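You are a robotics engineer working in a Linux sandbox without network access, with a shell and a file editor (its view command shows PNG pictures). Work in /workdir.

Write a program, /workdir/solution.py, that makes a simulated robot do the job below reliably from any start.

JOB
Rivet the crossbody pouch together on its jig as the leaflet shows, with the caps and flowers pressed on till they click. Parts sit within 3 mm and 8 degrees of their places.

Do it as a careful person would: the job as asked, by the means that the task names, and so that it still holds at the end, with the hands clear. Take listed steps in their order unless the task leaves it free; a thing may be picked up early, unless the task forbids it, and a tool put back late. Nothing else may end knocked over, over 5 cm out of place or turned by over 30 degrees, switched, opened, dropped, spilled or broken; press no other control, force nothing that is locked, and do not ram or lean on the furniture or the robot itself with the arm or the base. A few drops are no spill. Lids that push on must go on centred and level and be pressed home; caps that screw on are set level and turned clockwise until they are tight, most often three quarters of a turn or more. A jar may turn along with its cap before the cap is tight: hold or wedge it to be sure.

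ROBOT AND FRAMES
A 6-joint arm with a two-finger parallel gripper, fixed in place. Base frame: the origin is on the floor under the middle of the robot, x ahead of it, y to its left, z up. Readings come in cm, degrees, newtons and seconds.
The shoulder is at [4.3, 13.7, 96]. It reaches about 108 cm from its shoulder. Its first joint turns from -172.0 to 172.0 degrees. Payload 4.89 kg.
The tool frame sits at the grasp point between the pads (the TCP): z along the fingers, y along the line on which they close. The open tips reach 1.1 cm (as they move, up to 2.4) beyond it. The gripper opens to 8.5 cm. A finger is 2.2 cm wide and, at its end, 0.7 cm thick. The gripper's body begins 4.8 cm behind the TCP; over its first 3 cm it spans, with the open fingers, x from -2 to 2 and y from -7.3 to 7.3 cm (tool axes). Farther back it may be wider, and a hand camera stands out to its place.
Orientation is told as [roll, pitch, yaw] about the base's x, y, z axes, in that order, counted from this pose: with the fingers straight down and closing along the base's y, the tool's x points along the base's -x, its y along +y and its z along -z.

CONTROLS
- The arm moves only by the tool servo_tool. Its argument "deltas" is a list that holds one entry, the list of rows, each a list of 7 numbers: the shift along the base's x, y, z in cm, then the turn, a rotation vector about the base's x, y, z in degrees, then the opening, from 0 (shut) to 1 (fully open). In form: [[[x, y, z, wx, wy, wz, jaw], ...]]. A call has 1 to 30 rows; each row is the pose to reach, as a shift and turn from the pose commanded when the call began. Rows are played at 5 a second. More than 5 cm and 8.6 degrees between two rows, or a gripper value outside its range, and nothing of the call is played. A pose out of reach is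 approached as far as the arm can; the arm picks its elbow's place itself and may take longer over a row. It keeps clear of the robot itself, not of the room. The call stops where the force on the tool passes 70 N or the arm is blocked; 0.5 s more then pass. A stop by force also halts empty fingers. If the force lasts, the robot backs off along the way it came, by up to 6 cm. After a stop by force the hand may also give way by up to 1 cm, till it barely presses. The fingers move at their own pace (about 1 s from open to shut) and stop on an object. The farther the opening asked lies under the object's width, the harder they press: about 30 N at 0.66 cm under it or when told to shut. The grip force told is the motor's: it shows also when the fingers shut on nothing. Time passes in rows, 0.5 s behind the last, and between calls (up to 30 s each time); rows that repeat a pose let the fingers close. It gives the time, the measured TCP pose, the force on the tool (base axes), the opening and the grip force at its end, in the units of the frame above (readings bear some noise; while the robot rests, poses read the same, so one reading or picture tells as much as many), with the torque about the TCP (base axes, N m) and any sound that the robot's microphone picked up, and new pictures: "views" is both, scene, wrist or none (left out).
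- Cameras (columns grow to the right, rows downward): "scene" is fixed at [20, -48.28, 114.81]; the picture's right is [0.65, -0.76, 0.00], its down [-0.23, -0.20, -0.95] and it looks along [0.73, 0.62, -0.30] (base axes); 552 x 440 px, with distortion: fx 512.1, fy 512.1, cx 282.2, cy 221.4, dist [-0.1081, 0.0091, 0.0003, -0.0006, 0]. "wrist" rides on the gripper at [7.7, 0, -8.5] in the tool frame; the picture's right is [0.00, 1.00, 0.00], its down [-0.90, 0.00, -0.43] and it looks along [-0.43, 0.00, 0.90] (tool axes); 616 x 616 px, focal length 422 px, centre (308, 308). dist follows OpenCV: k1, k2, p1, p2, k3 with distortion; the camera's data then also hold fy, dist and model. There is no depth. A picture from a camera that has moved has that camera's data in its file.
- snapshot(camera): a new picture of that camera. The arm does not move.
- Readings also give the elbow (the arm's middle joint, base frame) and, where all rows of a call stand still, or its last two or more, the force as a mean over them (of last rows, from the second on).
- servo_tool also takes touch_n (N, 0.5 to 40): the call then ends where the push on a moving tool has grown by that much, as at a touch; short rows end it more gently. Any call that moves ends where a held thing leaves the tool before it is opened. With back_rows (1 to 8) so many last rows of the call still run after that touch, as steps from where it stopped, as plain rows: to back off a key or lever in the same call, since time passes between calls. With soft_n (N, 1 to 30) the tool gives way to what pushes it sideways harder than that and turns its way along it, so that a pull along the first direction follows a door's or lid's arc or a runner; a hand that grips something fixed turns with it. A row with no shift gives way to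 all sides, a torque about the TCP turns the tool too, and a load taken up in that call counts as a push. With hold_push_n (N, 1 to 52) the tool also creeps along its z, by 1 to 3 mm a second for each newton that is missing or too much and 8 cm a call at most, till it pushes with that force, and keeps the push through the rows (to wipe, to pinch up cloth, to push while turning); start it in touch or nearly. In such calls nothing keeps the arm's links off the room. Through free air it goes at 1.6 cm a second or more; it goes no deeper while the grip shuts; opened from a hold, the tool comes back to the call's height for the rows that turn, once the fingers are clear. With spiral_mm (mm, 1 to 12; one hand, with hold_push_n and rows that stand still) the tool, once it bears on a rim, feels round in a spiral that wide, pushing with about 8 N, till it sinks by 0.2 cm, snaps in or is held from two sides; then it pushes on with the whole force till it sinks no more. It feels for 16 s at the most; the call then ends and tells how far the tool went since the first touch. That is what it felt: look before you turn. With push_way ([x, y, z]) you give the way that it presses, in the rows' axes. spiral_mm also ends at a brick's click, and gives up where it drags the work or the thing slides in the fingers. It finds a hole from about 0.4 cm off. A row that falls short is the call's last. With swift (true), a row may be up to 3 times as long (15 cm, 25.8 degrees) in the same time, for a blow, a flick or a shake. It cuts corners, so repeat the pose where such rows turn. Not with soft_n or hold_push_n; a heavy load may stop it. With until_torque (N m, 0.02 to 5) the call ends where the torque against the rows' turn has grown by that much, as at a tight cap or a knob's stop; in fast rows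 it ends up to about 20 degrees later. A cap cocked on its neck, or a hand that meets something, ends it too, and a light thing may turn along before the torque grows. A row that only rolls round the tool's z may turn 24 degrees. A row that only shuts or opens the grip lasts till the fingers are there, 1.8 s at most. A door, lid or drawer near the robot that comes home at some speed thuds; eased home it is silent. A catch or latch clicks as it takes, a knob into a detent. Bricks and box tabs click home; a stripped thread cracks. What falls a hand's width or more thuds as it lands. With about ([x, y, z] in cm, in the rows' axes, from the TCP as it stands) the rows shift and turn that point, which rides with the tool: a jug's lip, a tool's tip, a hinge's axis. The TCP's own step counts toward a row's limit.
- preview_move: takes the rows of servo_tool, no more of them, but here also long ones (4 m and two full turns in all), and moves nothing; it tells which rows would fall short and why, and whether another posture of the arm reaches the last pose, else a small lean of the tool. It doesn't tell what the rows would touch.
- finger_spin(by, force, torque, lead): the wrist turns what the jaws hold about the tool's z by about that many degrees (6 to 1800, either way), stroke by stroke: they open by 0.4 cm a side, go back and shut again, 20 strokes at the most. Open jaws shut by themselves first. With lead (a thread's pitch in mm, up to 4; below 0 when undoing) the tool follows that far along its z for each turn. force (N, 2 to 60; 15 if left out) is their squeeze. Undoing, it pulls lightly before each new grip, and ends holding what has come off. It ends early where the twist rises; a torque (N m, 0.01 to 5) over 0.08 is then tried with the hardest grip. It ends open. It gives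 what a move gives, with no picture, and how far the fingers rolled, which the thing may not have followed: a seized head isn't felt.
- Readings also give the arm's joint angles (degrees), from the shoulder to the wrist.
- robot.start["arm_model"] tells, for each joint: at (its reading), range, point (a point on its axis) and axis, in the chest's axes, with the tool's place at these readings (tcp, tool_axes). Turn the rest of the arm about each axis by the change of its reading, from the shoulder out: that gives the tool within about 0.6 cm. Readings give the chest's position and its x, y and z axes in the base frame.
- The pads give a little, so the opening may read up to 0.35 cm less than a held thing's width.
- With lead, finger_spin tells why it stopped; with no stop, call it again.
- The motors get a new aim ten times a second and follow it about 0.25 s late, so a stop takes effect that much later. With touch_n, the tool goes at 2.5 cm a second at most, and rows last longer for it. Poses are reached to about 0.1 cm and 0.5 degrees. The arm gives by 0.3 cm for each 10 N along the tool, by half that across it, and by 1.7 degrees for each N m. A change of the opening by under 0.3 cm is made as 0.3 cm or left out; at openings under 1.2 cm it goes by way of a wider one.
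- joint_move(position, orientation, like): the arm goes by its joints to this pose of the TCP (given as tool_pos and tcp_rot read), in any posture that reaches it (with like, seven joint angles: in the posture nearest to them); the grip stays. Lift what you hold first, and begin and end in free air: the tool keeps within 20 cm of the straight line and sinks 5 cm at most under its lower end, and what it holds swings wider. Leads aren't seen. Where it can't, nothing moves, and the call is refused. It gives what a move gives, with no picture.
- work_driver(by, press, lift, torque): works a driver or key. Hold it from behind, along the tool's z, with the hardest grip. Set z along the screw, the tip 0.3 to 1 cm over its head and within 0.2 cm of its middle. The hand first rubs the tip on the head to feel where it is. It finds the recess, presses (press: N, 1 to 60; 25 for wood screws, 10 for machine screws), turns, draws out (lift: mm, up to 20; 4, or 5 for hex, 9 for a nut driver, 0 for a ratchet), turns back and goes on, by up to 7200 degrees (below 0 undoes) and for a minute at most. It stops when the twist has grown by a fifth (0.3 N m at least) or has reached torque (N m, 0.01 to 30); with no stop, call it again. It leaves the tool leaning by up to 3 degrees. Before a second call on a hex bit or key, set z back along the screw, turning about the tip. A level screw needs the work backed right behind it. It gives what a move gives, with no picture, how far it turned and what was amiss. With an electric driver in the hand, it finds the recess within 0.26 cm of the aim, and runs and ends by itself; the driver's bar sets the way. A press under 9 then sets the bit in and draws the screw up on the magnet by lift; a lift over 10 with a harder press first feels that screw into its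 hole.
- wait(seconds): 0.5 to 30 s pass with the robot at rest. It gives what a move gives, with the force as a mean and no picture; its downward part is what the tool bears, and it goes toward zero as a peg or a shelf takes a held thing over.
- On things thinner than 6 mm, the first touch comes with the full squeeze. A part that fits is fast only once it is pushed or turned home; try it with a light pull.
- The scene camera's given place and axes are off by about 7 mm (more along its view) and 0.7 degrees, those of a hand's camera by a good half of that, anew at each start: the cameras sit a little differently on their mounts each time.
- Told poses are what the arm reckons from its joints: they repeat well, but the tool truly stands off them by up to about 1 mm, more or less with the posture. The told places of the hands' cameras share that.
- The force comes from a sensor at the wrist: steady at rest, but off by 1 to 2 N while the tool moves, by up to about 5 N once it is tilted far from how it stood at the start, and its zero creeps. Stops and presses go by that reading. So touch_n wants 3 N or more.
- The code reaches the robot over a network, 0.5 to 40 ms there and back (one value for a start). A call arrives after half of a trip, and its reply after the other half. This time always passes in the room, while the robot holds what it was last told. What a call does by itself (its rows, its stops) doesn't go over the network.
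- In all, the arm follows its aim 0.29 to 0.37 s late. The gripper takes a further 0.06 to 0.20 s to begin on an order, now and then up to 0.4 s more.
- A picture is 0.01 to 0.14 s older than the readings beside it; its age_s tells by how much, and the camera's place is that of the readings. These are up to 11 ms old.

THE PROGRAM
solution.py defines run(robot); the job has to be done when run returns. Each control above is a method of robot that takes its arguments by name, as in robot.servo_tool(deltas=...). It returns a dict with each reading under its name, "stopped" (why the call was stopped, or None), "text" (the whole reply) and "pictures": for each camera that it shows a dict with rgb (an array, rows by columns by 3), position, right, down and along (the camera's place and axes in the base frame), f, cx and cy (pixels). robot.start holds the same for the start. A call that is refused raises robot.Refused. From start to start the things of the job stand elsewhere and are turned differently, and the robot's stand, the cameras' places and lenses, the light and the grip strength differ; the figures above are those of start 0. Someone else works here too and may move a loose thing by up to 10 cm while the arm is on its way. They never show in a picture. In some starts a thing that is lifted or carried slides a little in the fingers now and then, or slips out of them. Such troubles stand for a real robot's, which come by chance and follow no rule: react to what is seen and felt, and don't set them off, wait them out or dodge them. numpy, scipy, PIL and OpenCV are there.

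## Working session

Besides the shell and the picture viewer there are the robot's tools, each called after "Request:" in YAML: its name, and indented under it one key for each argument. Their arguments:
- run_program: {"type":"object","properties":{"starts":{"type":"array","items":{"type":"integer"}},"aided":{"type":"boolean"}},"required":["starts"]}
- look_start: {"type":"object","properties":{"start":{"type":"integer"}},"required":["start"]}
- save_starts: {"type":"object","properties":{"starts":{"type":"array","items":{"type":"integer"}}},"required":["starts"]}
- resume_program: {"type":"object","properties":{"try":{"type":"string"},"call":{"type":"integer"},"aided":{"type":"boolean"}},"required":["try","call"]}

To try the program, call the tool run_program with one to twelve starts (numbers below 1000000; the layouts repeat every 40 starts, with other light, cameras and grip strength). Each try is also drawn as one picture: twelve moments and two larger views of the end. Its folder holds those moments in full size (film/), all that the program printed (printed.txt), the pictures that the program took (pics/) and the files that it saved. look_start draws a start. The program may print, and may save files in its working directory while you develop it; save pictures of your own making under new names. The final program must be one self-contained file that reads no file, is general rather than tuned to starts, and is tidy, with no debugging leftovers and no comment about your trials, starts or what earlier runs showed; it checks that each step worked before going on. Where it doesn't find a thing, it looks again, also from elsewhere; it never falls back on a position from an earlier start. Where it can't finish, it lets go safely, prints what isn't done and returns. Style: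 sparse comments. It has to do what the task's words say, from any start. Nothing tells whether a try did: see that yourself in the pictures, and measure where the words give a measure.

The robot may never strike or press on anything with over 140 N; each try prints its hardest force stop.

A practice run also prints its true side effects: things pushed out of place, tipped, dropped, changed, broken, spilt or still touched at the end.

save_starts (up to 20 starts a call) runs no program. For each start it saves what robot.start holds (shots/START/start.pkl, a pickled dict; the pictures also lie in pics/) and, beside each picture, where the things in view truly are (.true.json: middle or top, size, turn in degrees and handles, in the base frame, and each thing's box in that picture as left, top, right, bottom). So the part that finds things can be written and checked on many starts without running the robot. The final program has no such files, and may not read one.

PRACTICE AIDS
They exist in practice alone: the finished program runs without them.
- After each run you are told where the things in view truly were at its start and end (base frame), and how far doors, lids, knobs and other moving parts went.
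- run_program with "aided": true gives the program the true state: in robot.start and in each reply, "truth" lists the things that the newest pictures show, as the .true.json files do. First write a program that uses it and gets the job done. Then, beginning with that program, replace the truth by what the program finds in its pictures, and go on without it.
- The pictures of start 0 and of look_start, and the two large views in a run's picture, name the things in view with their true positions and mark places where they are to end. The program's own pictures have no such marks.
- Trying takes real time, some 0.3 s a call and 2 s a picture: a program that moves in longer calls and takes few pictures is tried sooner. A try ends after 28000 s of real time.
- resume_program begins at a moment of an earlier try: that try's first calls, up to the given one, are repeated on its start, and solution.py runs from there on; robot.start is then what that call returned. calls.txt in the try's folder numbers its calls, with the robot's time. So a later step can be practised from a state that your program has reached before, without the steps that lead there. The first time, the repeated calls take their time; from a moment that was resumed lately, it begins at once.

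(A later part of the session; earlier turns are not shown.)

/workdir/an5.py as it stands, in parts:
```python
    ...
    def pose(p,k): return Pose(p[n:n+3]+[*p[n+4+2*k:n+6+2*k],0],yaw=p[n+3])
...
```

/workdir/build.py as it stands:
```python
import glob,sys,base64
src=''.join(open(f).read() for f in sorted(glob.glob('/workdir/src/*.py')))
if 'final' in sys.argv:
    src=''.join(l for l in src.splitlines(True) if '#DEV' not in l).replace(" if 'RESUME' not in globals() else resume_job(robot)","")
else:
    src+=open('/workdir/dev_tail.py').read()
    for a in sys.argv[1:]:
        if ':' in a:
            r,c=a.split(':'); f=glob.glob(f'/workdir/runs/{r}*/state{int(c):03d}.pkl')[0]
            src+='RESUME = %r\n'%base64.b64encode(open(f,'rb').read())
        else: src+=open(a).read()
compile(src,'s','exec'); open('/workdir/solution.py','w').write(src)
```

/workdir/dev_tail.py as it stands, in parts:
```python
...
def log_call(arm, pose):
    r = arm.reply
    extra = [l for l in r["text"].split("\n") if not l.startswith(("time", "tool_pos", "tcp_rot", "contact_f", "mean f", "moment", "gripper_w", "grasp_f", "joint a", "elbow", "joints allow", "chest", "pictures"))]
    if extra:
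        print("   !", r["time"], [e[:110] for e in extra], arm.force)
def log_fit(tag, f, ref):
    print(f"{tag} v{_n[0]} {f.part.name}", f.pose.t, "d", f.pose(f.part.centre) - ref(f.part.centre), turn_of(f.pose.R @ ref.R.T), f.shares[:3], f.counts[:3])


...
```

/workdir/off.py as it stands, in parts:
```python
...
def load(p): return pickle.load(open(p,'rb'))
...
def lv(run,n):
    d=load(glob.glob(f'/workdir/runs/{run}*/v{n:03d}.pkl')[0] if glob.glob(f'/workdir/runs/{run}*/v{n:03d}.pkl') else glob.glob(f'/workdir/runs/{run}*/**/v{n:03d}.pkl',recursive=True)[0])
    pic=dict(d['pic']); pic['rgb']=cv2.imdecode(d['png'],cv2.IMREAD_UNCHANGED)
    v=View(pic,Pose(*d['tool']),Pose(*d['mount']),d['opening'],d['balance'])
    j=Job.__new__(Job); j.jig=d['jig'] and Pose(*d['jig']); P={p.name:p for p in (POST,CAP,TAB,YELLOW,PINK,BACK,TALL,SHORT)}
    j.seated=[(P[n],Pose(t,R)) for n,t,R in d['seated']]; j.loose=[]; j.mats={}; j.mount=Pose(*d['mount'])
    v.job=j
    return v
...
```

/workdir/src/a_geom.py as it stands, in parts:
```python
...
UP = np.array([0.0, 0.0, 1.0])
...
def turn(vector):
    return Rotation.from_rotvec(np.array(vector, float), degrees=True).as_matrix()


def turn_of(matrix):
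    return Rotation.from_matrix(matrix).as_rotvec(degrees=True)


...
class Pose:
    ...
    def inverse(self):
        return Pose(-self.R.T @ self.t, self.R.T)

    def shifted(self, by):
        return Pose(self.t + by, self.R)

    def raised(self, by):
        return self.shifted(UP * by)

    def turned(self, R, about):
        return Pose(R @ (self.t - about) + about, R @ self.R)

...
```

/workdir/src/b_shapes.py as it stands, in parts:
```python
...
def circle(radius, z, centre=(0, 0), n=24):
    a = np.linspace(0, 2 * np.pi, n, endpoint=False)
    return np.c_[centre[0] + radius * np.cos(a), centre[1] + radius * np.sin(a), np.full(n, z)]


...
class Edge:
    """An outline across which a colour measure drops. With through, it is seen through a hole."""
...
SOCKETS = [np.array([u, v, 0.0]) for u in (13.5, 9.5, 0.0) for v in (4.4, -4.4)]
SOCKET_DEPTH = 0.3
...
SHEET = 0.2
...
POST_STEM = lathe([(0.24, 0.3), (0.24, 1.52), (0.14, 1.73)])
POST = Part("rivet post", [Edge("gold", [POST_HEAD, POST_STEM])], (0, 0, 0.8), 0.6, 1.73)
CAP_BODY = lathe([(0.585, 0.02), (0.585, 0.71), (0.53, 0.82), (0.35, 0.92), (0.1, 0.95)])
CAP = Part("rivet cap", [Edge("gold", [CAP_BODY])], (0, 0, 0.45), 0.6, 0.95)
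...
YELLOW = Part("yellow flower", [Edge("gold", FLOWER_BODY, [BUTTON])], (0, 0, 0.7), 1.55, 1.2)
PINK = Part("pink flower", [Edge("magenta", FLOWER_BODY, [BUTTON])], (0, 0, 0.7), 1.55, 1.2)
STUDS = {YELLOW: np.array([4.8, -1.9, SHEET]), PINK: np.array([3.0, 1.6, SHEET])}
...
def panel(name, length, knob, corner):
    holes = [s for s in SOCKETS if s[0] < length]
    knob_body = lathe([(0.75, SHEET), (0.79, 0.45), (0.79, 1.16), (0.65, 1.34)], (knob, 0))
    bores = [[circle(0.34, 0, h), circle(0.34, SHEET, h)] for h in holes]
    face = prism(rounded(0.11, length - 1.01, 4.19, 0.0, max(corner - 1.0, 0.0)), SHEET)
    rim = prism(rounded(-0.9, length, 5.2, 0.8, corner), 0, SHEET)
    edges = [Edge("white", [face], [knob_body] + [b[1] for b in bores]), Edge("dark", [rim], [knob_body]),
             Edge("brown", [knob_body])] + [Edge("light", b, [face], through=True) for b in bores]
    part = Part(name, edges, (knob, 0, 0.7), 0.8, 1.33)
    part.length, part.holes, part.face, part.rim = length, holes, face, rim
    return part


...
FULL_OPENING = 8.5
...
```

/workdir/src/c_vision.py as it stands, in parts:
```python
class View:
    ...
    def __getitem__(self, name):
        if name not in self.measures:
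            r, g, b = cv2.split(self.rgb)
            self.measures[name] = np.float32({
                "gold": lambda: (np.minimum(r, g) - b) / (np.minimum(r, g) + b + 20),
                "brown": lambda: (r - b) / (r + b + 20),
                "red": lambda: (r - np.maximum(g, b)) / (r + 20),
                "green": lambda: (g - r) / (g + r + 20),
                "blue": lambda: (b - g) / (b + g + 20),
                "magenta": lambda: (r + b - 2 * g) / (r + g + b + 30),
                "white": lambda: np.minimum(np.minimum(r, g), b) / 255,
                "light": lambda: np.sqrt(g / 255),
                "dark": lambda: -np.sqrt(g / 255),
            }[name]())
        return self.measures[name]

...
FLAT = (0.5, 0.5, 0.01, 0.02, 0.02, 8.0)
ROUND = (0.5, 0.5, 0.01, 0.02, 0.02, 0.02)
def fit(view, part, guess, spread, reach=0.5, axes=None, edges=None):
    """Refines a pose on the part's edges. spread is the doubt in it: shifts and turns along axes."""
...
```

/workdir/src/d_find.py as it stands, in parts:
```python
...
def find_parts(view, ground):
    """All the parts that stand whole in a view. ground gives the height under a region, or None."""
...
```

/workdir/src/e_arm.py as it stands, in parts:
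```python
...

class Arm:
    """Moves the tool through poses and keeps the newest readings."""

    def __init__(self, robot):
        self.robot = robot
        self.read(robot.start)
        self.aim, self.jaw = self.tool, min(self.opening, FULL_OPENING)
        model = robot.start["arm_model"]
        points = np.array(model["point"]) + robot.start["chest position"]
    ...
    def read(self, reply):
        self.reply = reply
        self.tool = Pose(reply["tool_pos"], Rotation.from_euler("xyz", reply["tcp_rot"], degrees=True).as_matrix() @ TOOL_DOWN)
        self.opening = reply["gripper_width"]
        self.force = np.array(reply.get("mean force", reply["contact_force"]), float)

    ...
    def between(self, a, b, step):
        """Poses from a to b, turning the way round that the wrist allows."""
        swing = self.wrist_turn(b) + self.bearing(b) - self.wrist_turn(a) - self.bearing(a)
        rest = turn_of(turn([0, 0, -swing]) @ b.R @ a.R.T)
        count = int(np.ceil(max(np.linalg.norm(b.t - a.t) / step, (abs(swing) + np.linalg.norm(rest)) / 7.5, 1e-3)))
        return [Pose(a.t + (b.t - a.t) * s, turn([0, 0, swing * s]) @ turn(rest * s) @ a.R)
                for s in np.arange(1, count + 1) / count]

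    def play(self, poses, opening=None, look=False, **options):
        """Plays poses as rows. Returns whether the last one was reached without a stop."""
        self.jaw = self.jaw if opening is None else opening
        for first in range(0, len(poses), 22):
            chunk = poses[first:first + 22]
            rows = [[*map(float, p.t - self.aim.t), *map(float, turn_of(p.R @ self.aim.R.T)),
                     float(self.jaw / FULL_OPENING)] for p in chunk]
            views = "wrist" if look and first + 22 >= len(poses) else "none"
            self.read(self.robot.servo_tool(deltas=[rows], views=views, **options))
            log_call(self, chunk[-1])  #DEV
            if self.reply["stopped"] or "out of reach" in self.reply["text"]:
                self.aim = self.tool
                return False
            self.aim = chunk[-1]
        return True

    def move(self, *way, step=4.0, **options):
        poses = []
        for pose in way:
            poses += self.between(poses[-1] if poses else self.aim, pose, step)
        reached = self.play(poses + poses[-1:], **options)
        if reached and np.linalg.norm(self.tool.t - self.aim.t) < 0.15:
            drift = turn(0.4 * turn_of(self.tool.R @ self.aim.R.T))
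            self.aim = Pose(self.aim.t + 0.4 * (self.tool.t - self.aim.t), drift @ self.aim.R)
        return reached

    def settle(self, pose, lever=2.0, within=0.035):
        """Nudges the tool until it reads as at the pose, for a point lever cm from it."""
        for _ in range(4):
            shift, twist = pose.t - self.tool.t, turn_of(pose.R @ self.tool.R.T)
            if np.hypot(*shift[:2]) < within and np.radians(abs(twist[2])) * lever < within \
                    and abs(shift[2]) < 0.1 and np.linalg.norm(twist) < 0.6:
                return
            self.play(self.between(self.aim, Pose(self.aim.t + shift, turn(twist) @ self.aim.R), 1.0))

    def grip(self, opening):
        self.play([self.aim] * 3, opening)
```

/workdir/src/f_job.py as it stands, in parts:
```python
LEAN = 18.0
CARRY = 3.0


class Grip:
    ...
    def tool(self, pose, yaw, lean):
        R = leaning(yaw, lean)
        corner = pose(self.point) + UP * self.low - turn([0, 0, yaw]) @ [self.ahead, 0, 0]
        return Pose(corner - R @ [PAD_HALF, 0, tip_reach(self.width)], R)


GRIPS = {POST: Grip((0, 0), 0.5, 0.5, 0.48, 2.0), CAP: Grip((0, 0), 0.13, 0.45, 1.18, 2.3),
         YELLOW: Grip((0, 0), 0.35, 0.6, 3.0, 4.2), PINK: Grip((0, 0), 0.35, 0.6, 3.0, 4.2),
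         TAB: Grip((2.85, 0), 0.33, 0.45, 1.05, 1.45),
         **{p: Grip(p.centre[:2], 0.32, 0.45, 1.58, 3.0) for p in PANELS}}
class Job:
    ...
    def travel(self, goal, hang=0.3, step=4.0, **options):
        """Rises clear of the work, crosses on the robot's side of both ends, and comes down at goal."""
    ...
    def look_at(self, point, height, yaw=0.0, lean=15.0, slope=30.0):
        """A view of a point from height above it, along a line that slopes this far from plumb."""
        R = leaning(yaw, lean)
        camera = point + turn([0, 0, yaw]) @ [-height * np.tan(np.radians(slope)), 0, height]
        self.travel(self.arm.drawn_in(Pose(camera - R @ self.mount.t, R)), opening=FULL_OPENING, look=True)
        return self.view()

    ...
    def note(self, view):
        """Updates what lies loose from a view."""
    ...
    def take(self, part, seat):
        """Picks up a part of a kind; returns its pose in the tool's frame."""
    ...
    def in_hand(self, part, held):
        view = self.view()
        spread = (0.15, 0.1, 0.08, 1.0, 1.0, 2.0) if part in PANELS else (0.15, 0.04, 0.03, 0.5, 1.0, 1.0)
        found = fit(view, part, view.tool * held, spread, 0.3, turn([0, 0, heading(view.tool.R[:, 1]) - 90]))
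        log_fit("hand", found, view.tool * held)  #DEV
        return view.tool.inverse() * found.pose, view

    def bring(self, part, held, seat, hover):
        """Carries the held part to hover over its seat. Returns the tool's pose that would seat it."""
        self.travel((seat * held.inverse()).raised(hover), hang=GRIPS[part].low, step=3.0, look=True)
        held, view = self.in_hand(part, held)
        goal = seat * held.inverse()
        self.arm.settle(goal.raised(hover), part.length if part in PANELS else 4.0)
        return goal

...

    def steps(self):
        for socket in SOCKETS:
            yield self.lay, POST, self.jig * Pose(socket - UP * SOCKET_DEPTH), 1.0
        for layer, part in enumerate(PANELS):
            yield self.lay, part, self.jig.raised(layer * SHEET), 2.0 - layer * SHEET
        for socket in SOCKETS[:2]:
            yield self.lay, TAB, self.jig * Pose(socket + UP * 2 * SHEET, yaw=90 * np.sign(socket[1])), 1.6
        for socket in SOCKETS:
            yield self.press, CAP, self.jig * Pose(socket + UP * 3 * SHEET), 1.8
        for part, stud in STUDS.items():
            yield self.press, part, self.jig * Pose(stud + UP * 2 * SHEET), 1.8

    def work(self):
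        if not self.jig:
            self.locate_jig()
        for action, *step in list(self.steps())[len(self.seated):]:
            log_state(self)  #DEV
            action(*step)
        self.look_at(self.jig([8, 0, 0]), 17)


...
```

View /tmp/a.png

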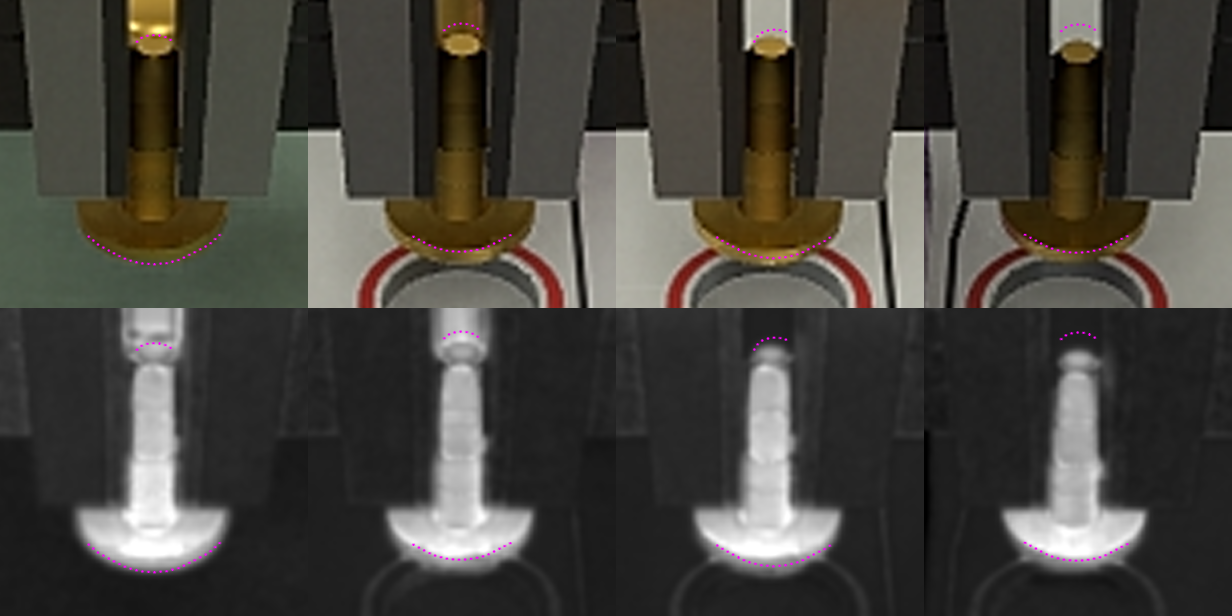

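```bash
cd /workdir && python3 - <<'E'
p='src/c_vision.py'; s=open(p).read()
s=s.replace('''                "brown": lambda''','''                "yellow": lambda: (np.minimum(r, g) - b) / 150,
                "brown": lambda''')
open(p,'w').write(s)
E
cat > /tmp/t.py <<'E'
exec(open('/workdir/off.py').read())
g=GRIPS[POST]; held=g.tool(Pose(),0,18).inverse()
def both(v,part,guess,sp,r=0.3):
    o=[]
    for m in ('gold','yellow'):
        f=fit(v,part,guess,sp,r,edges=[Edge(m,part.edges[0].pieces,part.edges[0].cover)]); o.append(f"{f.pose.t-guess.t} {turn_of(f.pose.R@guess.R.T)[:2]} {f.share:.2f} {f.bias}")
    print(*o)
for r,ns in (('009',(10,11,14,15,18,19,22,23,26,27,30,31)),('012',(10,11,12))):
  for n in ns:
    v=lv(r,n); both(v,POST,v.tool*held,(0.15,0.04,0.03,0.5,1,1))
print()
for n,k in ((12,0),(16,1),(20,2),(24,3),(28,4),(32,5)):
    v=lv('009',n); both(v,POST,v.job.jig*Pose(SOCKETS[k]-UP*.3),(.2,.2,.02,8,8,.1))
print()
v=lv('009',9)
for f in find_parts(v,v.job.ground): print(f.part.name,f.place,end=' '); both(v,f.part,f.pose,ROUND if f.part in(POST,CAP) else FLAT)
E
python3 /tmp/t.py
```

```text
[0.003 0.01  0.   ] [ 0.003 -0.044] 0.78 [0.008] [-0.016  0.018  0.001] [0.047 0.034] 0.97 [0.079]
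[ 0.016 -0.003 -0.005] [-0.012 -0.301] 0.94 [-0.182] [ 0.015  0.002 -0.003] [ 0.005 -0.233] 1.00 [-0.113]
[-0.06  -0.001 -0.003] [-0.003 -0.059] 0.77 [0.014] [-0.075  0.007 -0.   ] [0.001 0.118] 0.97 [0.116]
[0.08  0.005 0.004] [ 0.004 -0.07 ] 0.67 [-0.009] [-0.055  0.026 -0.004] [ 0.027 -0.1  ] 1.00 [-0.023]
[-0.039  0.013 -0.002] [ 0.011 -0.045] 0.81 [0.023] [-0.064  0.019 -0.002] [ 0.049 -0.01 ] 1.00 [0.048]
[0.104 0.015 0.008] [0.001 0.148] 0.85 [0.084] [-0.052  0.022 -0.002] [ 0.021 -0.021] 0.79 [0.028]
[0.022 0.005 0.003] [0.005 0.014] 0.88 [0.05] [-0.009  0.015 -0.   ] [ 0.01  -0.072] 0.73 [0.024]
[0.166 0.01  0.007] [-0.    -0.089] 0.92 [-0.048] [0.013 0.012 0.003] [0.01 0.05] 1.00 [0.079]
[-0.016  0.008 -0.002] [ 0.005 -0.112] 0.85 [-0.017] [-0.034  0.007 -0.001] [ 0.005 -0.065] 0.79 [0.033]
[0.105 0.005 0.005] [ 0.005 -0.079] 0.61 [-0.018] [-0.03   0.012 -0.   ] [ 0.027 -0.005] 1.00 [0.052]
[ 0.019  0.008 -0.001] [-0.012 -0.19 ] 0.88 [-0.052] [-0.     0.007  0.   ] [ 0.005 -0.07 ] 0.78 [0.021]
[ 0.094 -0.029  0.003] [ 0.025 -0.128] 0.32 [-0.075] [ 0.003  0.013 -0.   ] [ 0.028 -0.095] 1.00 [-0.007]
[-0.054  0.013 -0.002] [ 0.013 -0.039] 0.82 [0.027] [-0.08   0.018 -0.004] [ 0.056 -0.119] 1.00 [0.012]
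[0.155 0.004 0.007] [-0.002 -0.042] 0.65 [-0.027] [ 0.018  0.02  -0.006] [-0.033 -0.428] 0.94 [-0.197]
[0.141 0.003 0.006] [ 0.004 -0.06 ] 0.54 [-0.029] [0.015 0.001 0.001] [-0.042 -0.006] 1.00 [-0.002]

[0.222 0.015 0.029] [ -0.018 -15.419] 0.81 [-0.044] [0.269 0.008 0.03 ] [  0.356 -15.847] 1.00 [-0.1]
[ 0.041  0.024 -0.001] [ 0.296 -2.237] 0.95 [-0.33] [ 0.032  0.009 -0.003] [-0.616 -0.729] 1.00 [-0.343]
[-0.018  0.005 -0.001] [ 0.52  -3.018] 0.93 [-0.282] [-0.045 -0.008 -0.003] [-0.029 -1.397] 0.94 [-0.258]
[ 0.041  0.003 -0.001] [-0.146 -3.413] 0.94 [-0.352] [-0.025  0.011 -0.003] [-0.036 -0.194] 0.93 [-0.353]
[ 0.004 -0.016  0.   ] [-1.153 -4.184] 0.93 [-0.321] [-0.059  0.014 -0.004] [ 0.182 -0.795] 0.94 [-0.396]
[ 0.051 -0.01  -0.001] [-0.638 -1.737] 0.99 [-0.273] [ 0.046  0.006 -0.002] [-0.106 -0.225] 0.98 [-0.286]

pink flower [94.319 -1.566 76.236] [-0.39   0.008 -0.   ] [ 0. -0.] 0.01 [0.019] [-0.571  0.081 -0.001] [0. 0.] 0.08 [-0.02]
rivet post [77.921 -8.912 76.336] [ 0. -0.  0.] [ 0. -0.] 1.00 [-0.137] [ 0.016 -0.015  0.   ] [ 0. -0.] 1.00 [0.233]
rivet post [77.984 -4.755 76.337] [-0.001  0.     0.   ] [ 0. -0.] 1.00 [0.167] [ 0.005 -0.007  0.   ] [ 0. -0.] 1.00 [0.276]
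rivet post [78.059 -0.589 76.337] [-0.    -0.     0.001] [-0. -0.] 0.98 [0.46] [-0.013  0.     0.   ] [-0. -0.] 1.00 [0.242]
rivet post [82.076 -8.957 76.336] [-0.001  0.001 -0.   ] [0. 0.] 0.91 [-0.189] [ 0.033 -0.017  0.   ] [0. 0.] 1.00 [0.161]
rivet post [82.141 -4.802 76.336] [ 0.001 -0.001 -0.   ] [ 0. -0.] 0.99 [-0.16] [ 0.033 -0.011 -0.   ] [ 0. -0.] 1.00 [0.152]
rivet post [82.224 -0.631 76.336] [-0.    -0.001  0.   ] [ 0. -0.] 1.00 [0.01] [ 0.013 -0.012 -0.   ] [ 0. -0.] 0.93 [0.126]
rivet cap [86.396 -9.072 75.986] [ 0.001  0.001 -0.   ] [0. 0.] 1.00 [-0.255] [-0.005 -0.008  0.   ] [-0. -0.] 1.00 [0.124]
rivet cap [86.515 -0.688 75.986] [ 0.002  0.    -0.   ] [0. 0.] 1.00 [-0.24] [0.    0.007 0.   ] [-0. -0.] 1.00 [0.143]
rivet cap [90.706 -0.731 75.986] [ 0.003 -0.    -0.   ] [-0.  0.] 1.00 [-0.271] [-0.023  0.005 -0.   ] [-0.  0.] 1.00 [-0.058]
```

```bash
cd /workdir && python3 - <<'E'
p='src/b_shapes.py'; s=open(p).read()
s=s.replace('Edge("gold"','Edge("yellow"').replace('Edge("magenta"','Edge("pink"').replace('Edge("brown"','Edge("tan"')
open(p,'w').write(s)
p='src/c_vision.py'; s=open(p).read()
s=s.replace('''                "brown": lambda''','''                "pink": lambda: (r - g) / 150,
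                "tan": lambda: (r - b) / 200,
                "brown": lambda''')
open(p,'w').write(s)

p='src/e_arm.py'; s=open(p).read()
s=s.replace('''class Arm:''','''class Dropped(Exception):
    pass


class Arm:''')
a=s.index("    def play("); 
s=s[:a]+'''    def play(self, poses, opening=None, look=False, **options):
        """Plays poses as rows. Returns whether the last one was reached without a stop."""
        self.jaw = self.jaw if opening is None else opening
        for first in range(0, len(poses), 28):
            rows = np.round([[*(p.t - self.aim.t), *turn_of(p.R @ self.aim.R.T), self.jaw / FULL_OPENING]
                             for p in poses[first:first + 28]], 2)
            views = "wrist" if look and first + 28 >= len(poses) else "none"
            self.read(self.robot.servo_tool(deltas=[rows.tolist()], views=views, **options))
            log_call(self, None)  #DEV
            if self.reply["stopped"] or "out of reach" in self.reply["text"]:
                self.aim = self.tool
                if "left the tool" in self.reply["text"]:
                    raise Dropped
                return False
            self.aim = Pose(self.aim.t + rows[-1, :3], turn(rows[-1, 3:6]) @ self.aim.R)
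        return True

    def move(self, *way, step=4.0, **options):
        poses = []
        for pose in way:
            poses += self.between(poses[-1] if poses else self.aim, pose, step)
        reached = self.play(poses + poses[-1:], **options)
        if reached and np.linalg.norm(self.tool.t - self.aim.t) < 0.15:
            drift = turn(0.25 * turn_of(self.tool.R @ self.aim.R.T))
            self.aim = Pose(self.aim.t + 0.25 * (self.tool.t - self.aim.t), drift @ self.aim.R)
        return reached

    def settle(self, pose, points, within):
        """Comes to a pose afresh until these points, which ride with the tool, read as in place."""
        for attempt in range(7):
            miss = self.tool(points) - pose(points)
            if np.hypot(miss[:, 0], miss[:, 1]).max() < within * (1 + attempt / 8) and np.abs(miss[:, 2]).max() < 0.2:
                return
            aside = pose.shifted(turn([0, 0, 100 * attempt]) @ [0.2, 0.15, 0.1])
            if np.ptp(miss, axis=0).max() > within / 2:
                aside = aside.turned(turn([0, 0, 1.5 * (-1) ** attempt]), aside.t)
            self.move(aside, aside, pose, step=1.0)

    def grip(self, opening):
        self.play([self.aim] * 3, opening)


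'''
s=s.replace("Rotation.from_matrix(matrix)","Rotation.from_matrix(matrix)")
open(p,'w').write(s)

p='src/f_job.py'; s=open(p).read()
a=s.index("    def bring("); b=s.index("    def steps(")
s=s[:a]+'''    def bring(self, part, seat, hover):
        """Takes a part and carries it to hover over its seat. Returns its pose in the tool's frame."""
        held = self.take(part, seat)
        self.travel((seat * held.inverse()).raised(hover), hang=GRIPS[part].low, step=2.5, look=True)
        return self.in_hand(part, held)[0]

    def lower(self, part, held, seat, entry, home=0.0):
        """Lowers the held part from the height where it meets its seat, feeling about if it is in the way."""
        arm = self.arm
        points = held(getattr(part, "holes", np.zeros((1, 3))))
        for offset in PROBES:
            goal = (seat * held.inverse()).shifted(offset)
            arm.move(goal.raised(entry + 0.2), step=0.4)
            arm.settle(goal.raised(entry + 0.2), points, 0.04 if part is POST else 0.07)
            miss = arm.tool.t - goal.t  #DEV
            depth = max(entry - 0.45, home)
            arm.move(arm.aim.raised(depth - entry - 0.25), step=0.15)
            print("  probe", offset, miss, arm.tool.t - goal.t, turn_of(arm.tool.R @ goal.R.T), arm.force)  #DEV
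            if arm.tool.t[2] - goal.t[2] < depth + 0.08:
                if depth > home:
                    arm.move(arm.aim.raised(home - depth + 0.05), step=0.2, touch_n=7)
                return goal
        return goal

    def let_go(self, part):
        self.arm.grip(min(GRIPS[part].width + 0.9, GRIPS[part].gape))
        self.arm.move(self.arm.aim.raised(2.5), step=0.8, look=True)

    def lay(self, part, seat, entry):
        arm = self.arm
        goal = self.lower(part, self.bring(part, seat, entry + 0.7), seat, entry)
        print("laid", part.name, arm.tool.t - goal.t, turn_of(arm.tool.R @ goal.R.T), arm.force)  #DEV
        self.let_go(part)
        view = self.view()
        log_fit("after", fit(view, part, seat, (0.2, 0.2, 0.02, 8, 8, 0.1) if part is POST else (0.2, 0.2, 0.2, 2, 2, 2), 0.3), seat)  #DEV
        self.seated.append((part, seat))

    def press(self, part, seat, entry):
        arm = self.arm
        held = self.bring(part, seat, entry + 0.7)
        goal = seat * held.inverse()
        arm.move(goal.raised(entry + 0.2), step=0.4)
        arm.settle(goal.raised(entry + 0.2), held(np.zeros((1, 3))), 0.05)
        for i in range(22):
            arm.play([arm.aim.raised(-0.15)] * 2)
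            print("  press", part.name, round(arm.aim.t[2] - goal.t[2], 2), arm.tool.t - goal.t, arm.force, arm.opening)
            if arm.force[2] > 30:
                break
        arm.move(arm.aim.raised(arm.tool.t[2] - arm.aim.t[2]))
        self.let_go(part)
        log_fit("after", fit(self.view(), part, seat, (0.03, 0.03, 0.3, 1, 1, 5), 0.3), seat)  #DEV
        self.seated.append((part, seat))

'''+s[b:]
s=s.replace("SOCKET_DEPTH), 1.0","SOCKET_DEPTH), SOCKET_DEPTH").replace("2.0 - layer * SHEET","1.43 - layer * SHEET").replace("np.sign(socket[1])), 1.6","np.sign(socket[1])), 1.03").replace("3 * SHEET), 1.8","3 * SHEET), 0.83").replace("2 * SHEET), 1.8","2 * SHEET), 0.83")
s=s.replace('''            action(*step)
''','''            for _ in range(4):
                try:
                    action(*step)
                    break
                except Dropped:
                    spot = self.arm.tool.t
                    print("DROPPED", step[0].name, spot)  #DEV
                    self.loose = [f for f in self.loose if f.part is not step[0]]
                    self.note(self.look_at(np.r_[spot[:2], self.jig.t[2]], 16, slope=38))
''')
s=s.replace("CARRY = 3.0\n","CARRY = 2.3\nPROBES = np.vstack([np.zeros(3), circle(0.11, 0, n=6)[[3, 0, 2, 5, 4, 1]], circle(0.21, 0, n=10)])\n")
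open(p,'w').write(s)
E
python3 build.py
```

```text
(no output)
```

Request:
run_program:
  starts: [0]

```text
start 0: the program ran to its end; ended at 561 s after 344 calls; force stops 0; side effects: none; picture: runs/014_start0/film.png
truly, at the start (base frame, cm): rivet post middle [78.1, -0.6, 76.3], turned -90.0 degrees; rivet post middle [78.1, -4.8, 76.3], turned -90.0 degrees; rivet post middle [78.0, -9.0, 76.3], turned -90.0 degrees; rivet post middle [82.3, -0.7, 76.3], turned -90.0 degrees; rivet post middle [82.3, -4.9, 76.3], turned -90.0 degrees; rivet post middle [82.2, -9.0, 76.3], turned -90.0 degrees; back panel middle [86.5, 52.6, 76.2], turned -91.0 degrees; tall pocket middle [85.7, 38.7, 76.2], turned -91.0 degrees; short pocket middle [89.7, -20.0, 76.2], turned -90.0 degrees; strap tab middle [79.0, -16.0, 76.0], turned -90.0 degrees; strap tab middle [79.0, -23.0, 76.0], turned -90.0 degrees; rivet cap middle [86.5, -0.7, 76.0], turned -90.0 degrees; rivet cap middle [86.5, -4.9, 76.0], turned -90.0 degrees; rivet cap middle [86.4, -9.1, 76.0], turned -90.0 degrees; rivet cap middle [90.7, -0.7, 76.0], turned -90.0 degrees; rivet cap middle [90.7, -4.9, 76.0], turned -90.0 degrees
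truly, at the end (base frame, cm): back panel middle [94.0, 16.5, 77.1], turned -90.0 degrees; tall pocket middle [92.1, 16.5, 77.3], turned -90.0 degrees; short pocket middle [90.1, 16.5, 77.6], turned -90.0 degrees; strap tab middle [98.8, 23.0, 77.5], turned 89.0 degrees; strap tab middle [98.8, 10.0, 77.5], turned -91.0 degrees; rivet cap middle [98.8, 20.9, 77.7], turned -91.0 degrees; rivet cap middle [98.8, 12.1, 77.7], turned -91.0 degrees; rivet cap middle [94.8, 20.9, 77.7], turned -91.0 degrees; rivet cap middle [94.8, 12.1, 77.7], turned -90.0 degrees; rivet cap middle [85.3, 20.9, 77.7], turned -91.0 degrees; rivet cap middle [85.3, 12.1, 77.7], turned -91.0 degrees; felt flower middle [94.4, -1.5, 76.1], turned -90.0 degrees; felt flower middle [94.4, -7.3, 76.1], turned -90.0 degrees; panel tray middle [86.3, 45.6, 75.6], turned -91.0 degrees; sewing pedal middle [111.0, 45.7, 78.5], turned to -0.0 degrees (shut 0.0, open 11.0); rivet jig middle [94.0, 16.5, 76.1], turned -90.0 degrees
truly, parts that move: sewing pedal turns from 0 (shut) to 11 (open) degrees: -0 at the start, -0 to -0 on the way, -0 at the end
 cap -0.33 [ 0.09 -0.03  0.24] [-0.4  0.7 10.3] 1.21
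  press rivet cap -0.48 [ 0.11 -0.    0.23] [-0.5 -0.4 12.2] 1.21
  press rivet cap -0.63 [ 0.1  -0.01  0.22] [-0.2  0.1 13.8] 1.21
   ! 474.9 ['heard: snap'] [-0.3  0.7 15.4]
  press rivet cap -0.78 [ 0.1  -0.01  0.1 ] [-0.3  0.7 15.4] 1.21
  press rivet cap -0.93 [ 0.11 -0.02 -0.  ] [ 0.   0.3 15.6] 1.21
  press rivet cap -1.08 [ 0.11 -0.02 -0.02] [-0.2  0.4 17.1] 1.21
  press rivet cap -1.23 [ 0.11 -0.03 -0.04] [-1.2  0.5 21. ] 1.21
  press rivet cap -1.38 [ 0.11 -0.03 -0.05] [-1.6  0.3 22.8] 1.21
  press rivet cap -1.53 [ 0.11 -0.03 -0.05] [-2.   0.5 24.7] 1.21
  press rivet cap -1.68 [ 0.15 -0.03 -0.06] [-2.8  0.3 28.4] 1.21
  press rivet cap -1.83 [ 0.15 -0.03 -0.07] [-3.5  0.2 30.2] 1.21
after v77 rivet cap [85.28 12.16 77.29] d [ 0.   -0.02  0.21] [-0.01  0.04 -0.19] [1.] [80]
== step 17 call 309 t 485.9
close v78 yellow flower [94.39 -7.46 75.55] d [ 0.04  0.11 -0.  ] [0.   0.   0.33] [1.] [183]
grip yellow flower 2.01 [0.01 0.04 0.03] [-0.46  0.04  0.93] lean 18 61.2
note [('pfl', 94.4, -1.6), ('yfl', 94.3, -7.5), ('rca', 99.9, 12.8)]
close v80 yellow flower [94.35 -7.38 75.55] d [ 0.    0.13 -0.  ] [-0.   0.   0.7] [0.98] [182]
grip yellow flower 2.01 [0.02 0.03 0.04] [-0.62  0.15  0.88] lean 18 61.3
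note [('pfl', 94.4, -1.6), ('yfl', 94.4, -7.4), ('rca', 99.9, 12.8)]
close v82 yellow flower [94.37 -7.31 75.55] d [ 0.02  0.11 -0.  ] [ 0.    0.   -0.36] [0.99] [184]
grip yellow flower 2.04 [-0.05 -0.    0.04] [-0.42  0.42  0.36] lean 18 61.3
note [('rca', 99.2, 20.4)]
note [('pfl', 94.3, -1.5)]
note [('pfl', 94.4, -1.5), ('yfl', 94.3, -7.3), ('rca', 95.5, 12.3), ('rca', 95.4, 21.3), ('rca', 99.9, 12.4)]
close v86 yellow flower [94.36 -7.22 75.55] d [ 0.08  0.08 -0.  ] [ 0.    0.   -0.25] [0.98] [183]
grip yellow flower 2.04 [ 0.02 -0.01  0.11] [-0.6   0.49  1.38] lean 18 61.5
note [('pfl', 94.4, -1.5), ('yfl', 94.3, -7.3)]
close v88 yellow flower [94.34 -7.22 75.55] d [-0.01  0.04 -0.  ] [0.   0.   0.48] [0.99] [183]
grip yellow flower 2.01 [0.02 0.02 0.06] [-0.79  0.04  0.96] lean 18 61.2
note [('pfl', 94.5, -1.5)]
note [('yfl', 94.4, -7.2)]
close v91 yellow flower [94.35 -7.19 75.55] d [-0.09  0.01 -0.  ] [-0.    0.   -0.23] [0.99] [186]
grip yellow flower 2.01 [ 0.05 -0.05  0.03] [-0.71  0.45  0.98] lean 18 61.2
note [('pfl', 94.2, -1.6), ('rca', 95.3, 11.9), ('sta', 99.7, 23.0), ('rca', 99.8, 11.7)]
note [('rca', 100.0, 11.1)]
note []
Not done: no yellow flower could be found and picked up
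```

```bash
cd /workdir && cut -c1-170 runs/014_start0/printed.txt | grep -v "^close\|^note\|^hand\|^grip" | head -120
```

```text
calib 28 [ 0.32 -0.16 -0.34 -0.14 -0.64 -0.03 85.3  16.59 76.48 -0.28] 0.007592876766578998 [0.98 0.98 1.04]
== step 0 call 6 t 17.5
  probe [0. 0. 0.] [0.   0.   0.51] [-0.02  0.03  0.19] [-0.02 -0.13  0.01] [-2.4  0.4  4.8]
  probe [-0.11  0.    0.  ] [0.02 0.01 0.46] [0.02 0.02 0.03] [-0.02 -0.13  0.01] [-0.9  0.5  1.9]
laid rivet post [0.02 0.02 0.03] [-0.02 -0.13  0.01] [-0.9  0.5  1.9]
after v12 rivet post [98.82 20.96 76.18] d [-0.02  0.03 -0.  ] [ 0.14 -1.02 -0.  ] [1.] [85]
== step 1 call 19 t 42.8
  probe [0. 0. 0.] [-0.04 -0.    0.51] [-0.04  0.02  0.01] [ 0.03 -0.08  0.01] [-0.9  1.   1.1]
laid rivet post [-0.04  0.02  0.01] [ 0.03 -0.08  0.01] [-0.9  1.   1.1]
after v16 rivet post [98.81 12.14 76.18] d [ 0.03  0.02 -0.  ] [-0.46 -0.34 -0.  ] [1.] [84]
== step 2 call 31 t 65.7
  probe [0. 0. 0.] [ 0.04 -0.01  0.54] [ 0.02 -0.01  0.19] [ 0.03  0.02 -0.  ] [-2.9  0.2  4.8]
  probe [-0.11  0.    0.  ] [0.04 0.01 0.56] [ 0.02 -0.01  0.  ] [ 0.03  0.02 -0.  ] [0.1 0.9 2.9]
laid rivet post [ 0.02 -0.01  0.  ] [ 0.03  0.02 -0.  ] [0.1 0.9 2.9]
after v20 rivet post [94.8  20.96 76.18] d [-0.03  0.02 -0.  ] [-0.26 -0.22  0.  ] [0.99] [86]
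== step 3 call 44 t 90.0
  probe [0. 0. 0.] [ 0.01 -0.    0.48] [ 0.   -0.   -0.01] [ 0.02 -0.16  0.  ] [-0.2  0.4  1.2]
laid rivet post [ 0.   -0.   -0.01] [ 0.02 -0.16  0.  ] [-0.2  0.4  1.2]
after v24 rivet post [94.85 12.16 76.18] d [ 0.06  0.03 -0.  ] [-0.19 -1.37  0.  ] [0.98] [85]
== step 4 call 53 t 106.7
  probe [0. 0. 0.] [ 0.01 -0.04  0.47] [-0.03 -0.01  0.17] [ 0.01 -0.02  0.01] [-3.   0.7  5.2]
  probe [-0.11  0.    0.  ] [-0.03  0.    0.52] [-0.   -0.02  0.01] [ 0.01 -0.02  0.01] [0.2 0.1 1.4]
laid rivet post [-0.   -0.02  0.01] [ 0.01 -0.02  0.01] [0.2 0.1 1.4]
after v28 rivet post [85.3  21.   76.18] d [-0.03  0.02 -0.  ] [-0.19 -0.68 -0.  ] [0.97] [86]
== step 5 call 67 t 130.7
  probe [0. 0. 0.] [0.02 0.02 0.48] [ 0.03  0.04 -0.  ] [-0.   -0.06  0.03] [-0.7  0.4  1.3]
laid rivet post [ 0.03  0.04 -0.  ] [-0.   -0.06  0.03] [-0.7  0.4  1.3]
after v32 rivet post [85.34 12.19 76.18] d [ 0.07  0.01 -0.  ] [-0.24  0.45  0.  ] [1.] [86]
== step 6 call 76 t 147.2
  probe [0. 0. 0.] [-0.02  0.    1.58] [-0.02  0.01  0.91] [ 0.2  -0.1  -0.01] [-1.9  0.7 -0.6]
laid back panel [-0.01  0.    0.03] [ 0.09 -0.05 -0.06] [-1.   0.8  0.5]
after v37 back panel [85.27 16.6  76.51] d [-0.03  0.03  0.02] [-0.18  0.03  0.08] [0.93 0.9  0.66] [145  61 107]
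== step 7 call 87 t 170.8
  probe [0. 0. 0.] [-0.03 -0.03  1.44] [-0.02 -0.02  0.66] [-0.14  0.19 -0.17] [-0.9  0.5  0.3]
laid tall pocket [-0.01  0.01  0.04] [ 0.05  0.19 -0.11] [-0.6  0.5  1.2]
after v41 tall pocket [85.26 16.59 76.76] d [-0.04 -0.02  0.09] [ 0.52 -0.04 -0.06] [1.   0.93 0.92] [257 261 106]
== step 8 call 97 t 190.2
  probe [0. 0. 0.] [-0.02  0.04  1.19] [-0.02 -0.01  0.51] [ 0.13  0.05 -0.02] [-0.1  0.9  0.1]
laid short pocket [-0.01  0.01  0.1 ] [ 0.13  0.05 -0.02] [-0.1  1.   2.6]
after v45 short pocket [85.29 16.72 76.97] d [-0.    0.13  0.07] [-0.07  0.17 -0.07] [1.   0.88 0.6 ] [458 348 106]
== step 9 call 108 t 211.6
  probe [0. 0. 0.] [-0.01 -0.05  1.24] [-0.02 -0.06  0.58] [ 0.02 -0.22  0.05] [-0.3  0.1  0.2]
laid strap tab [-0.03 -0.08  0.11] [ 0.02 -0.22  0.05] [0.2 0.3 1.3]
after v49 strap tab [98.81 20.88 77.03] d [-0.01 -0.04  0.13] [-0.4  -0.08 -0.2 ] [0.54 0.96 0.03] [181 121  31]
== step 10 call 120 t 240.2
  probe [0. 0. 0.] [ 0.01 -0.    1.24] [ 0.01 -0.    0.48] [-0.27 -0.02  0.05] [-0.9  0.7  0.6]
laid strap tab [ 0.02 -0.01  0.13] [-0.17 -0.12 -0.02] [-1.   0.9  2.8]
after v53 strap tab [98.79 12.07 77.03] d [-0.03 -0.05  0.14] [ 0.28 -0.22 -1.03] [0.46 0.99 0.  ] [182 124  30]
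== step 11 call 130 t 262.2
  press rivet cap 0.88 [0.03 0.01 0.82] [-0.1  0.4  0. ] 1.21
  press rivet cap 0.73 [ 0.02 -0.    0.72] [-0.4 -0.2 -0.3] 1.21
  press rivet cap 0.58 [ 0.03 -0.    0.53] [-0.3 -0.1 -0.1] 1.21
  press rivet cap 0.43 [0.02 0.01 0.43] [-0.7 -0.1  0.1] 1.21
  press rivet cap 0.28 [ 0.02 -0.    0.29] [-0.5 -0.2  1.2] 1.21
  press rivet cap 0.13 [ 0.03 -0.    0.27] [-0.6 -0.1  3.1] 1.21
  press rivet cap -0.02 [ 0.04 -0.    0.25] [-0.4  0.   5. ] 1.21
  press rivet cap -0.17 [0.07 0.01 0.24] [-0.9 -0.1  6.2] 1.21
  press rivet cap -0.32 [ 0.07 -0.05  0.25] [-0.4  0.2  9. ] 1.21
  press rivet cap -0.47 [ 0.08 -0.    0.24] [-0.6 -0.8 10.5] 1.21
  press rivet cap -0.62 [ 0.08 -0.04  0.22] [-0.6  0.3 13.5] 1.21
   ! 286.2 ['heard: snap'] [-1.5 -1.2 13.5]
  press rivet cap -0.77 [0.06 0.02 0.11] [-1.5 -1.2 13.5] 1.21
  press rivet cap -0.92 [0.05 0.01 0.1 ] [-0.7  0.8 15.1] 1.21
  press rivet cap -1.07 [ 0.08 -0.01 -0.01] [-1.3  1.2 16.7] 1.21
  press rivet cap -1.22 [ 0.07 -0.01 -0.02] [-0.1 -0.3 18.3] 1.21
  press rivet cap -1.37 [ 0.08 -0.01 -0.05] [-2.5  0.9 21. ] 1.21
  press rivet cap -1.52 [ 0.07 -0.01 -0.05] [-1.2 -0.4 22.7] 1.21
  press rivet cap -1.67 [ 0.08 -0.01 -0.06] [-3.2  0.7 24.4] 1.21
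  press rivet cap -1.82 [ 0.06 -0.02 -0.08] [-2.5 -0.7 27.1] 1.21
  press rivet cap -1.97 [ 0.06 -0.02 -0.08] [-2.9 -0.6 28.8] 1.21
  press rivet cap -2.12 [ 0.07 -0.02 -0.09] [-5.3  0.4 31.7] 1.21
after v57 rivet cap [98.82 21.01 77.24] d [0.   0.09 0.16] [-0.15  0.02  0.26] [0.93] [80]
== step 12 call 160 t 299.3
  press rivet cap 0.88 [ 0.04 -0.01  0.91] [-0.3  0.1 -0.1] 1.21
  press rivet cap 0.73 [0.06 0.01 0.73] [-0.9  0.4 -0.5] 1.21
  press rivet cap 0.58 [ 0.05 -0.    0.64] [-1.   0.1 -0.5] 1.21
  press rivet cap 0.43 [0.05 0.01 0.43] [-0.2  0.   0. ] 1.21
  press rivet cap 0.28 [ 0.04 -0.    0.33] [-0.7  0.1  0.2] 1.21
  press rivet cap 0.13 [ 0.05 -0.    0.3 ] [-0.7  0.3  2.9] 1.21
  press rivet cap -0.02 [ 0.07 -0.    0.28] [-0.8  0.3  4.6] 1.21
  press rivet cap -0.17 [ 0.05 -0.03  0.28] [-0.4  0.8  6. ] 1.21
  press rivet cap -0.32 [0.09 0.01 0.26] [-1.4  0.2  9. ] 1.21
  press rivet cap -0.47 [0.05 0.01 0.25] [-0.3  0.2 10.2] 1.21
  press rivet cap -0.62 [ 0.11 -0.    0.24] [-1.7  0.2 11.9] 1.21
   ! 323.9 ['heard: snap'] [-1.2  0.2 13.3]
  press rivet cap -0.77 [ 0.08 -0.01  0.13] [-1.2  0.2 13.3] 1.21
  press rivet cap -0.92 [ 0.09 -0.02  0.12] [-1.9  1.3 14.8] 1.21
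  press rivet cap -1.07 [ 0.07 -0.01  0.06] [-0.6  0.2 16.1] 1.21
  press rivet cap -1.22 [ 0.11  0.01 -0.01] [-1.4  0.6 17.4] 1.21
  press rivet cap -1.37 [ 0.11  0.01 -0.02] [-1.4  0.4 19.2] 1.21
  press rivet cap -1.52 [ 0.11  0.01 -0.04] [-2.1  0.4 21.7] 1.21
  press rivet cap -1.67 [ 0.11  0.01 -0.05] [-3.   0.3 23.5] 1.21
  press rivet cap -1.82 [ 0.11  0.01 -0.05] [-3.4  0.5 25.2] 1.21
  press rivet cap -1.97 [ 0.11  0.01 -0.06] [-4.3  0.3 28.2] 1.21
  press rivet cap -2.12 [ 0.11  0.01 -0.06] [-4.6  0.5 29.8] 1.21
  press rivet cap -2.27 [ 0.09  0.01 -0.07] [-5.4  0.7 33. ] 1.21
after v61 rivet cap [98.78 12.14 77.3 ] d [0.01 0.02 0.22] [-0.04  0.02 -0.35] [0.99] [80]
== step 13 call 191 t 337.8
  press rivet cap 0.88 [-0.04 -0.01  0.92] [-0.6  0.3  0.1] 1.21
  press rivet cap 0.73 [-0.04 -0.01  0.7 ] [-0.6  0.3  0.2] 1.21
  press rivet cap 0.58 [-0.04 -0.01  0.61] [-0.4  0.3  0.2] 1.21
  press rivet cap 0.43 [-0.04 -0.01  0.39] [-0.4  0.1 -0.2] 1.21
  press rivet cap 0.28 [-0.05 -0.01  0.33] [-0.8  0.2  0.3] 1.21
  press rivet cap 0.13 [-0.04 -0.01  0.29] [-0.9 -0.1  2.7] 1.21
  press rivet cap -0.02 [-0.   -0.01  0.28] [-1.1  0.   4.9] 1.21
  press rivet cap -0.17 [ 0.05 -0.01  0.26] [-1.   0.2  6.3] 1.21
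  press rivet cap -0.32 [0.1  0.   0.24] [-1.7 -0.1  9.2] 1.21
  press rivet cap -0.47 [ 0.08 -0.04  0.23] [-1.1  0.6 10.7] 1.21
  press rivet cap -0.62 [ 0.09 -0.03  0.21] [-1.3  0.7 14.3] 1.21
   ! 367.4 ['heard: snap'] [-0.4  0.  14.1]
  press rivet cap -0.77 [ 0.04 -0.03  0.14] [-0.4  0.  14.1] 1.21
  press rivet cap -0.92 [ 0.11 -0.04  0.11] [-2.5  0.2 15.5] 1.21
  press rivet cap -1.07 [ 0.08 -0.04  0.1 ] [-0.9 -0.1 18.9] 1.21
  press rivet cap -1.22 [ 0.12 -0.02 -0.07] [-1.8 -0.7 17.6] 1.21
  press rivet cap -1.37 [ 0.12 -0.02 -0.08] [-2.6  1.  20.4] 1.21
  press rivet cap -1.52 [ 0.12 -0.02 -0.09] [-1.3 -0.3 21.7] 1.21
  press rivet cap -1.67 [ 0.12 -0.02 -0.1 ] [-4.1  0.9 25.3] 1.21
  press rivet cap -1.82 [ 0.12 -0.02 -0.1 ] [-2.9 -0.5 26.7] 1.21
  press rivet cap -1.97 [ 0.12 -0.02 -0.11] [-5.1  0.6 30.1] 1.21
after v65 rivet cap [94.82 20.93 77.24] d [ 0.   -0.01  0.16] [ 0.06 -0.05  0.26] [1.] [80]
```

```bash
cd /workdir
grep -o "felt flower[^}]*" shots/0/pics/000_scene.true.json | head -3; python3 -c "
import json,glob
seen={}
for f in glob.glob('/workdir/shots/*/pics/*.true.json'):
    d=json.load(open(f))
    for t in (d if isinstance(d,list) else d['things']): seen.setdefault(t['name'],set()).add(str(t.get('size')))
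for k,v in seen.items(): print(k,list(v)[:4])
"
sed -i 's/YELLOW: Grip((0, 0), 0.35, 0.6, 3.0, 4.2), PINK: Grip((0, 0), 0.35, 0.6, 3.0, 4.2)/YELLOW: Grip((0, 0), 0.3, 0.6, 2.02, 3.9), PINK: Grip((0, 0), 0.3, 0.6, 2.02, 3.9)/' src/f_job.py
cat > /tmp/x1.py <<'E'
def press(self, part, seat, entry):
        arm = self.arm
        held = self.bring(part, seat, entry + 0.7)
        goal = seat * held.inverse()
        arm.move(goal.raised(entry + 0.2), step=0.4)
        arm.settle(goal.raised(entry + 0.2), held(np.zeros((1, 3))), 0.05)
        for i in range(22):
            arm.play([arm.aim.raised(-0.15)] * 2, look=True)
            print("  press", part.name, round(arm.aim.t[2] - goal.t[2], 2), arm.tool.t - goal.t, arm.force, arm.opening)
            if i%2 or 'snap' in arm.reply['text']: self.in_hand(part,held)
            if arm.force[2] > 22:
                break
        arm.move(arm.aim.raised(arm.tool.t[2] - arm.aim.t[2]))
        arm.grip(3.6); arm.move(arm.aim.raised(2.5),look=True)
        log_fit("after", fit(self.view(), part, seat, (0.03, 0.03, 0.3, 1, 1, 5), 0.3), seat)  #DEV
        self.seated.append((part, seat))
Job.press=press
E
python3 build.py 014:309 /tmp/x1.py
```

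```text
rivet post ['[1.2, 1.2, 1.7]']
back panel ['[10.4, 19.2, 1.3]']
tall pocket ['[10.4, 15.4, 1.3]']
short pocket ['[10.4, 11.4, 1.3]']
strap tab ['[5.9, 3.1, 1.1]']
rivet cap ['[1.2, 1.2, 1.0]']
felt flower ['[3.0, 3.0, 1.2]']
rivet tray ['[30.0, 22.0, 1.3]']
```

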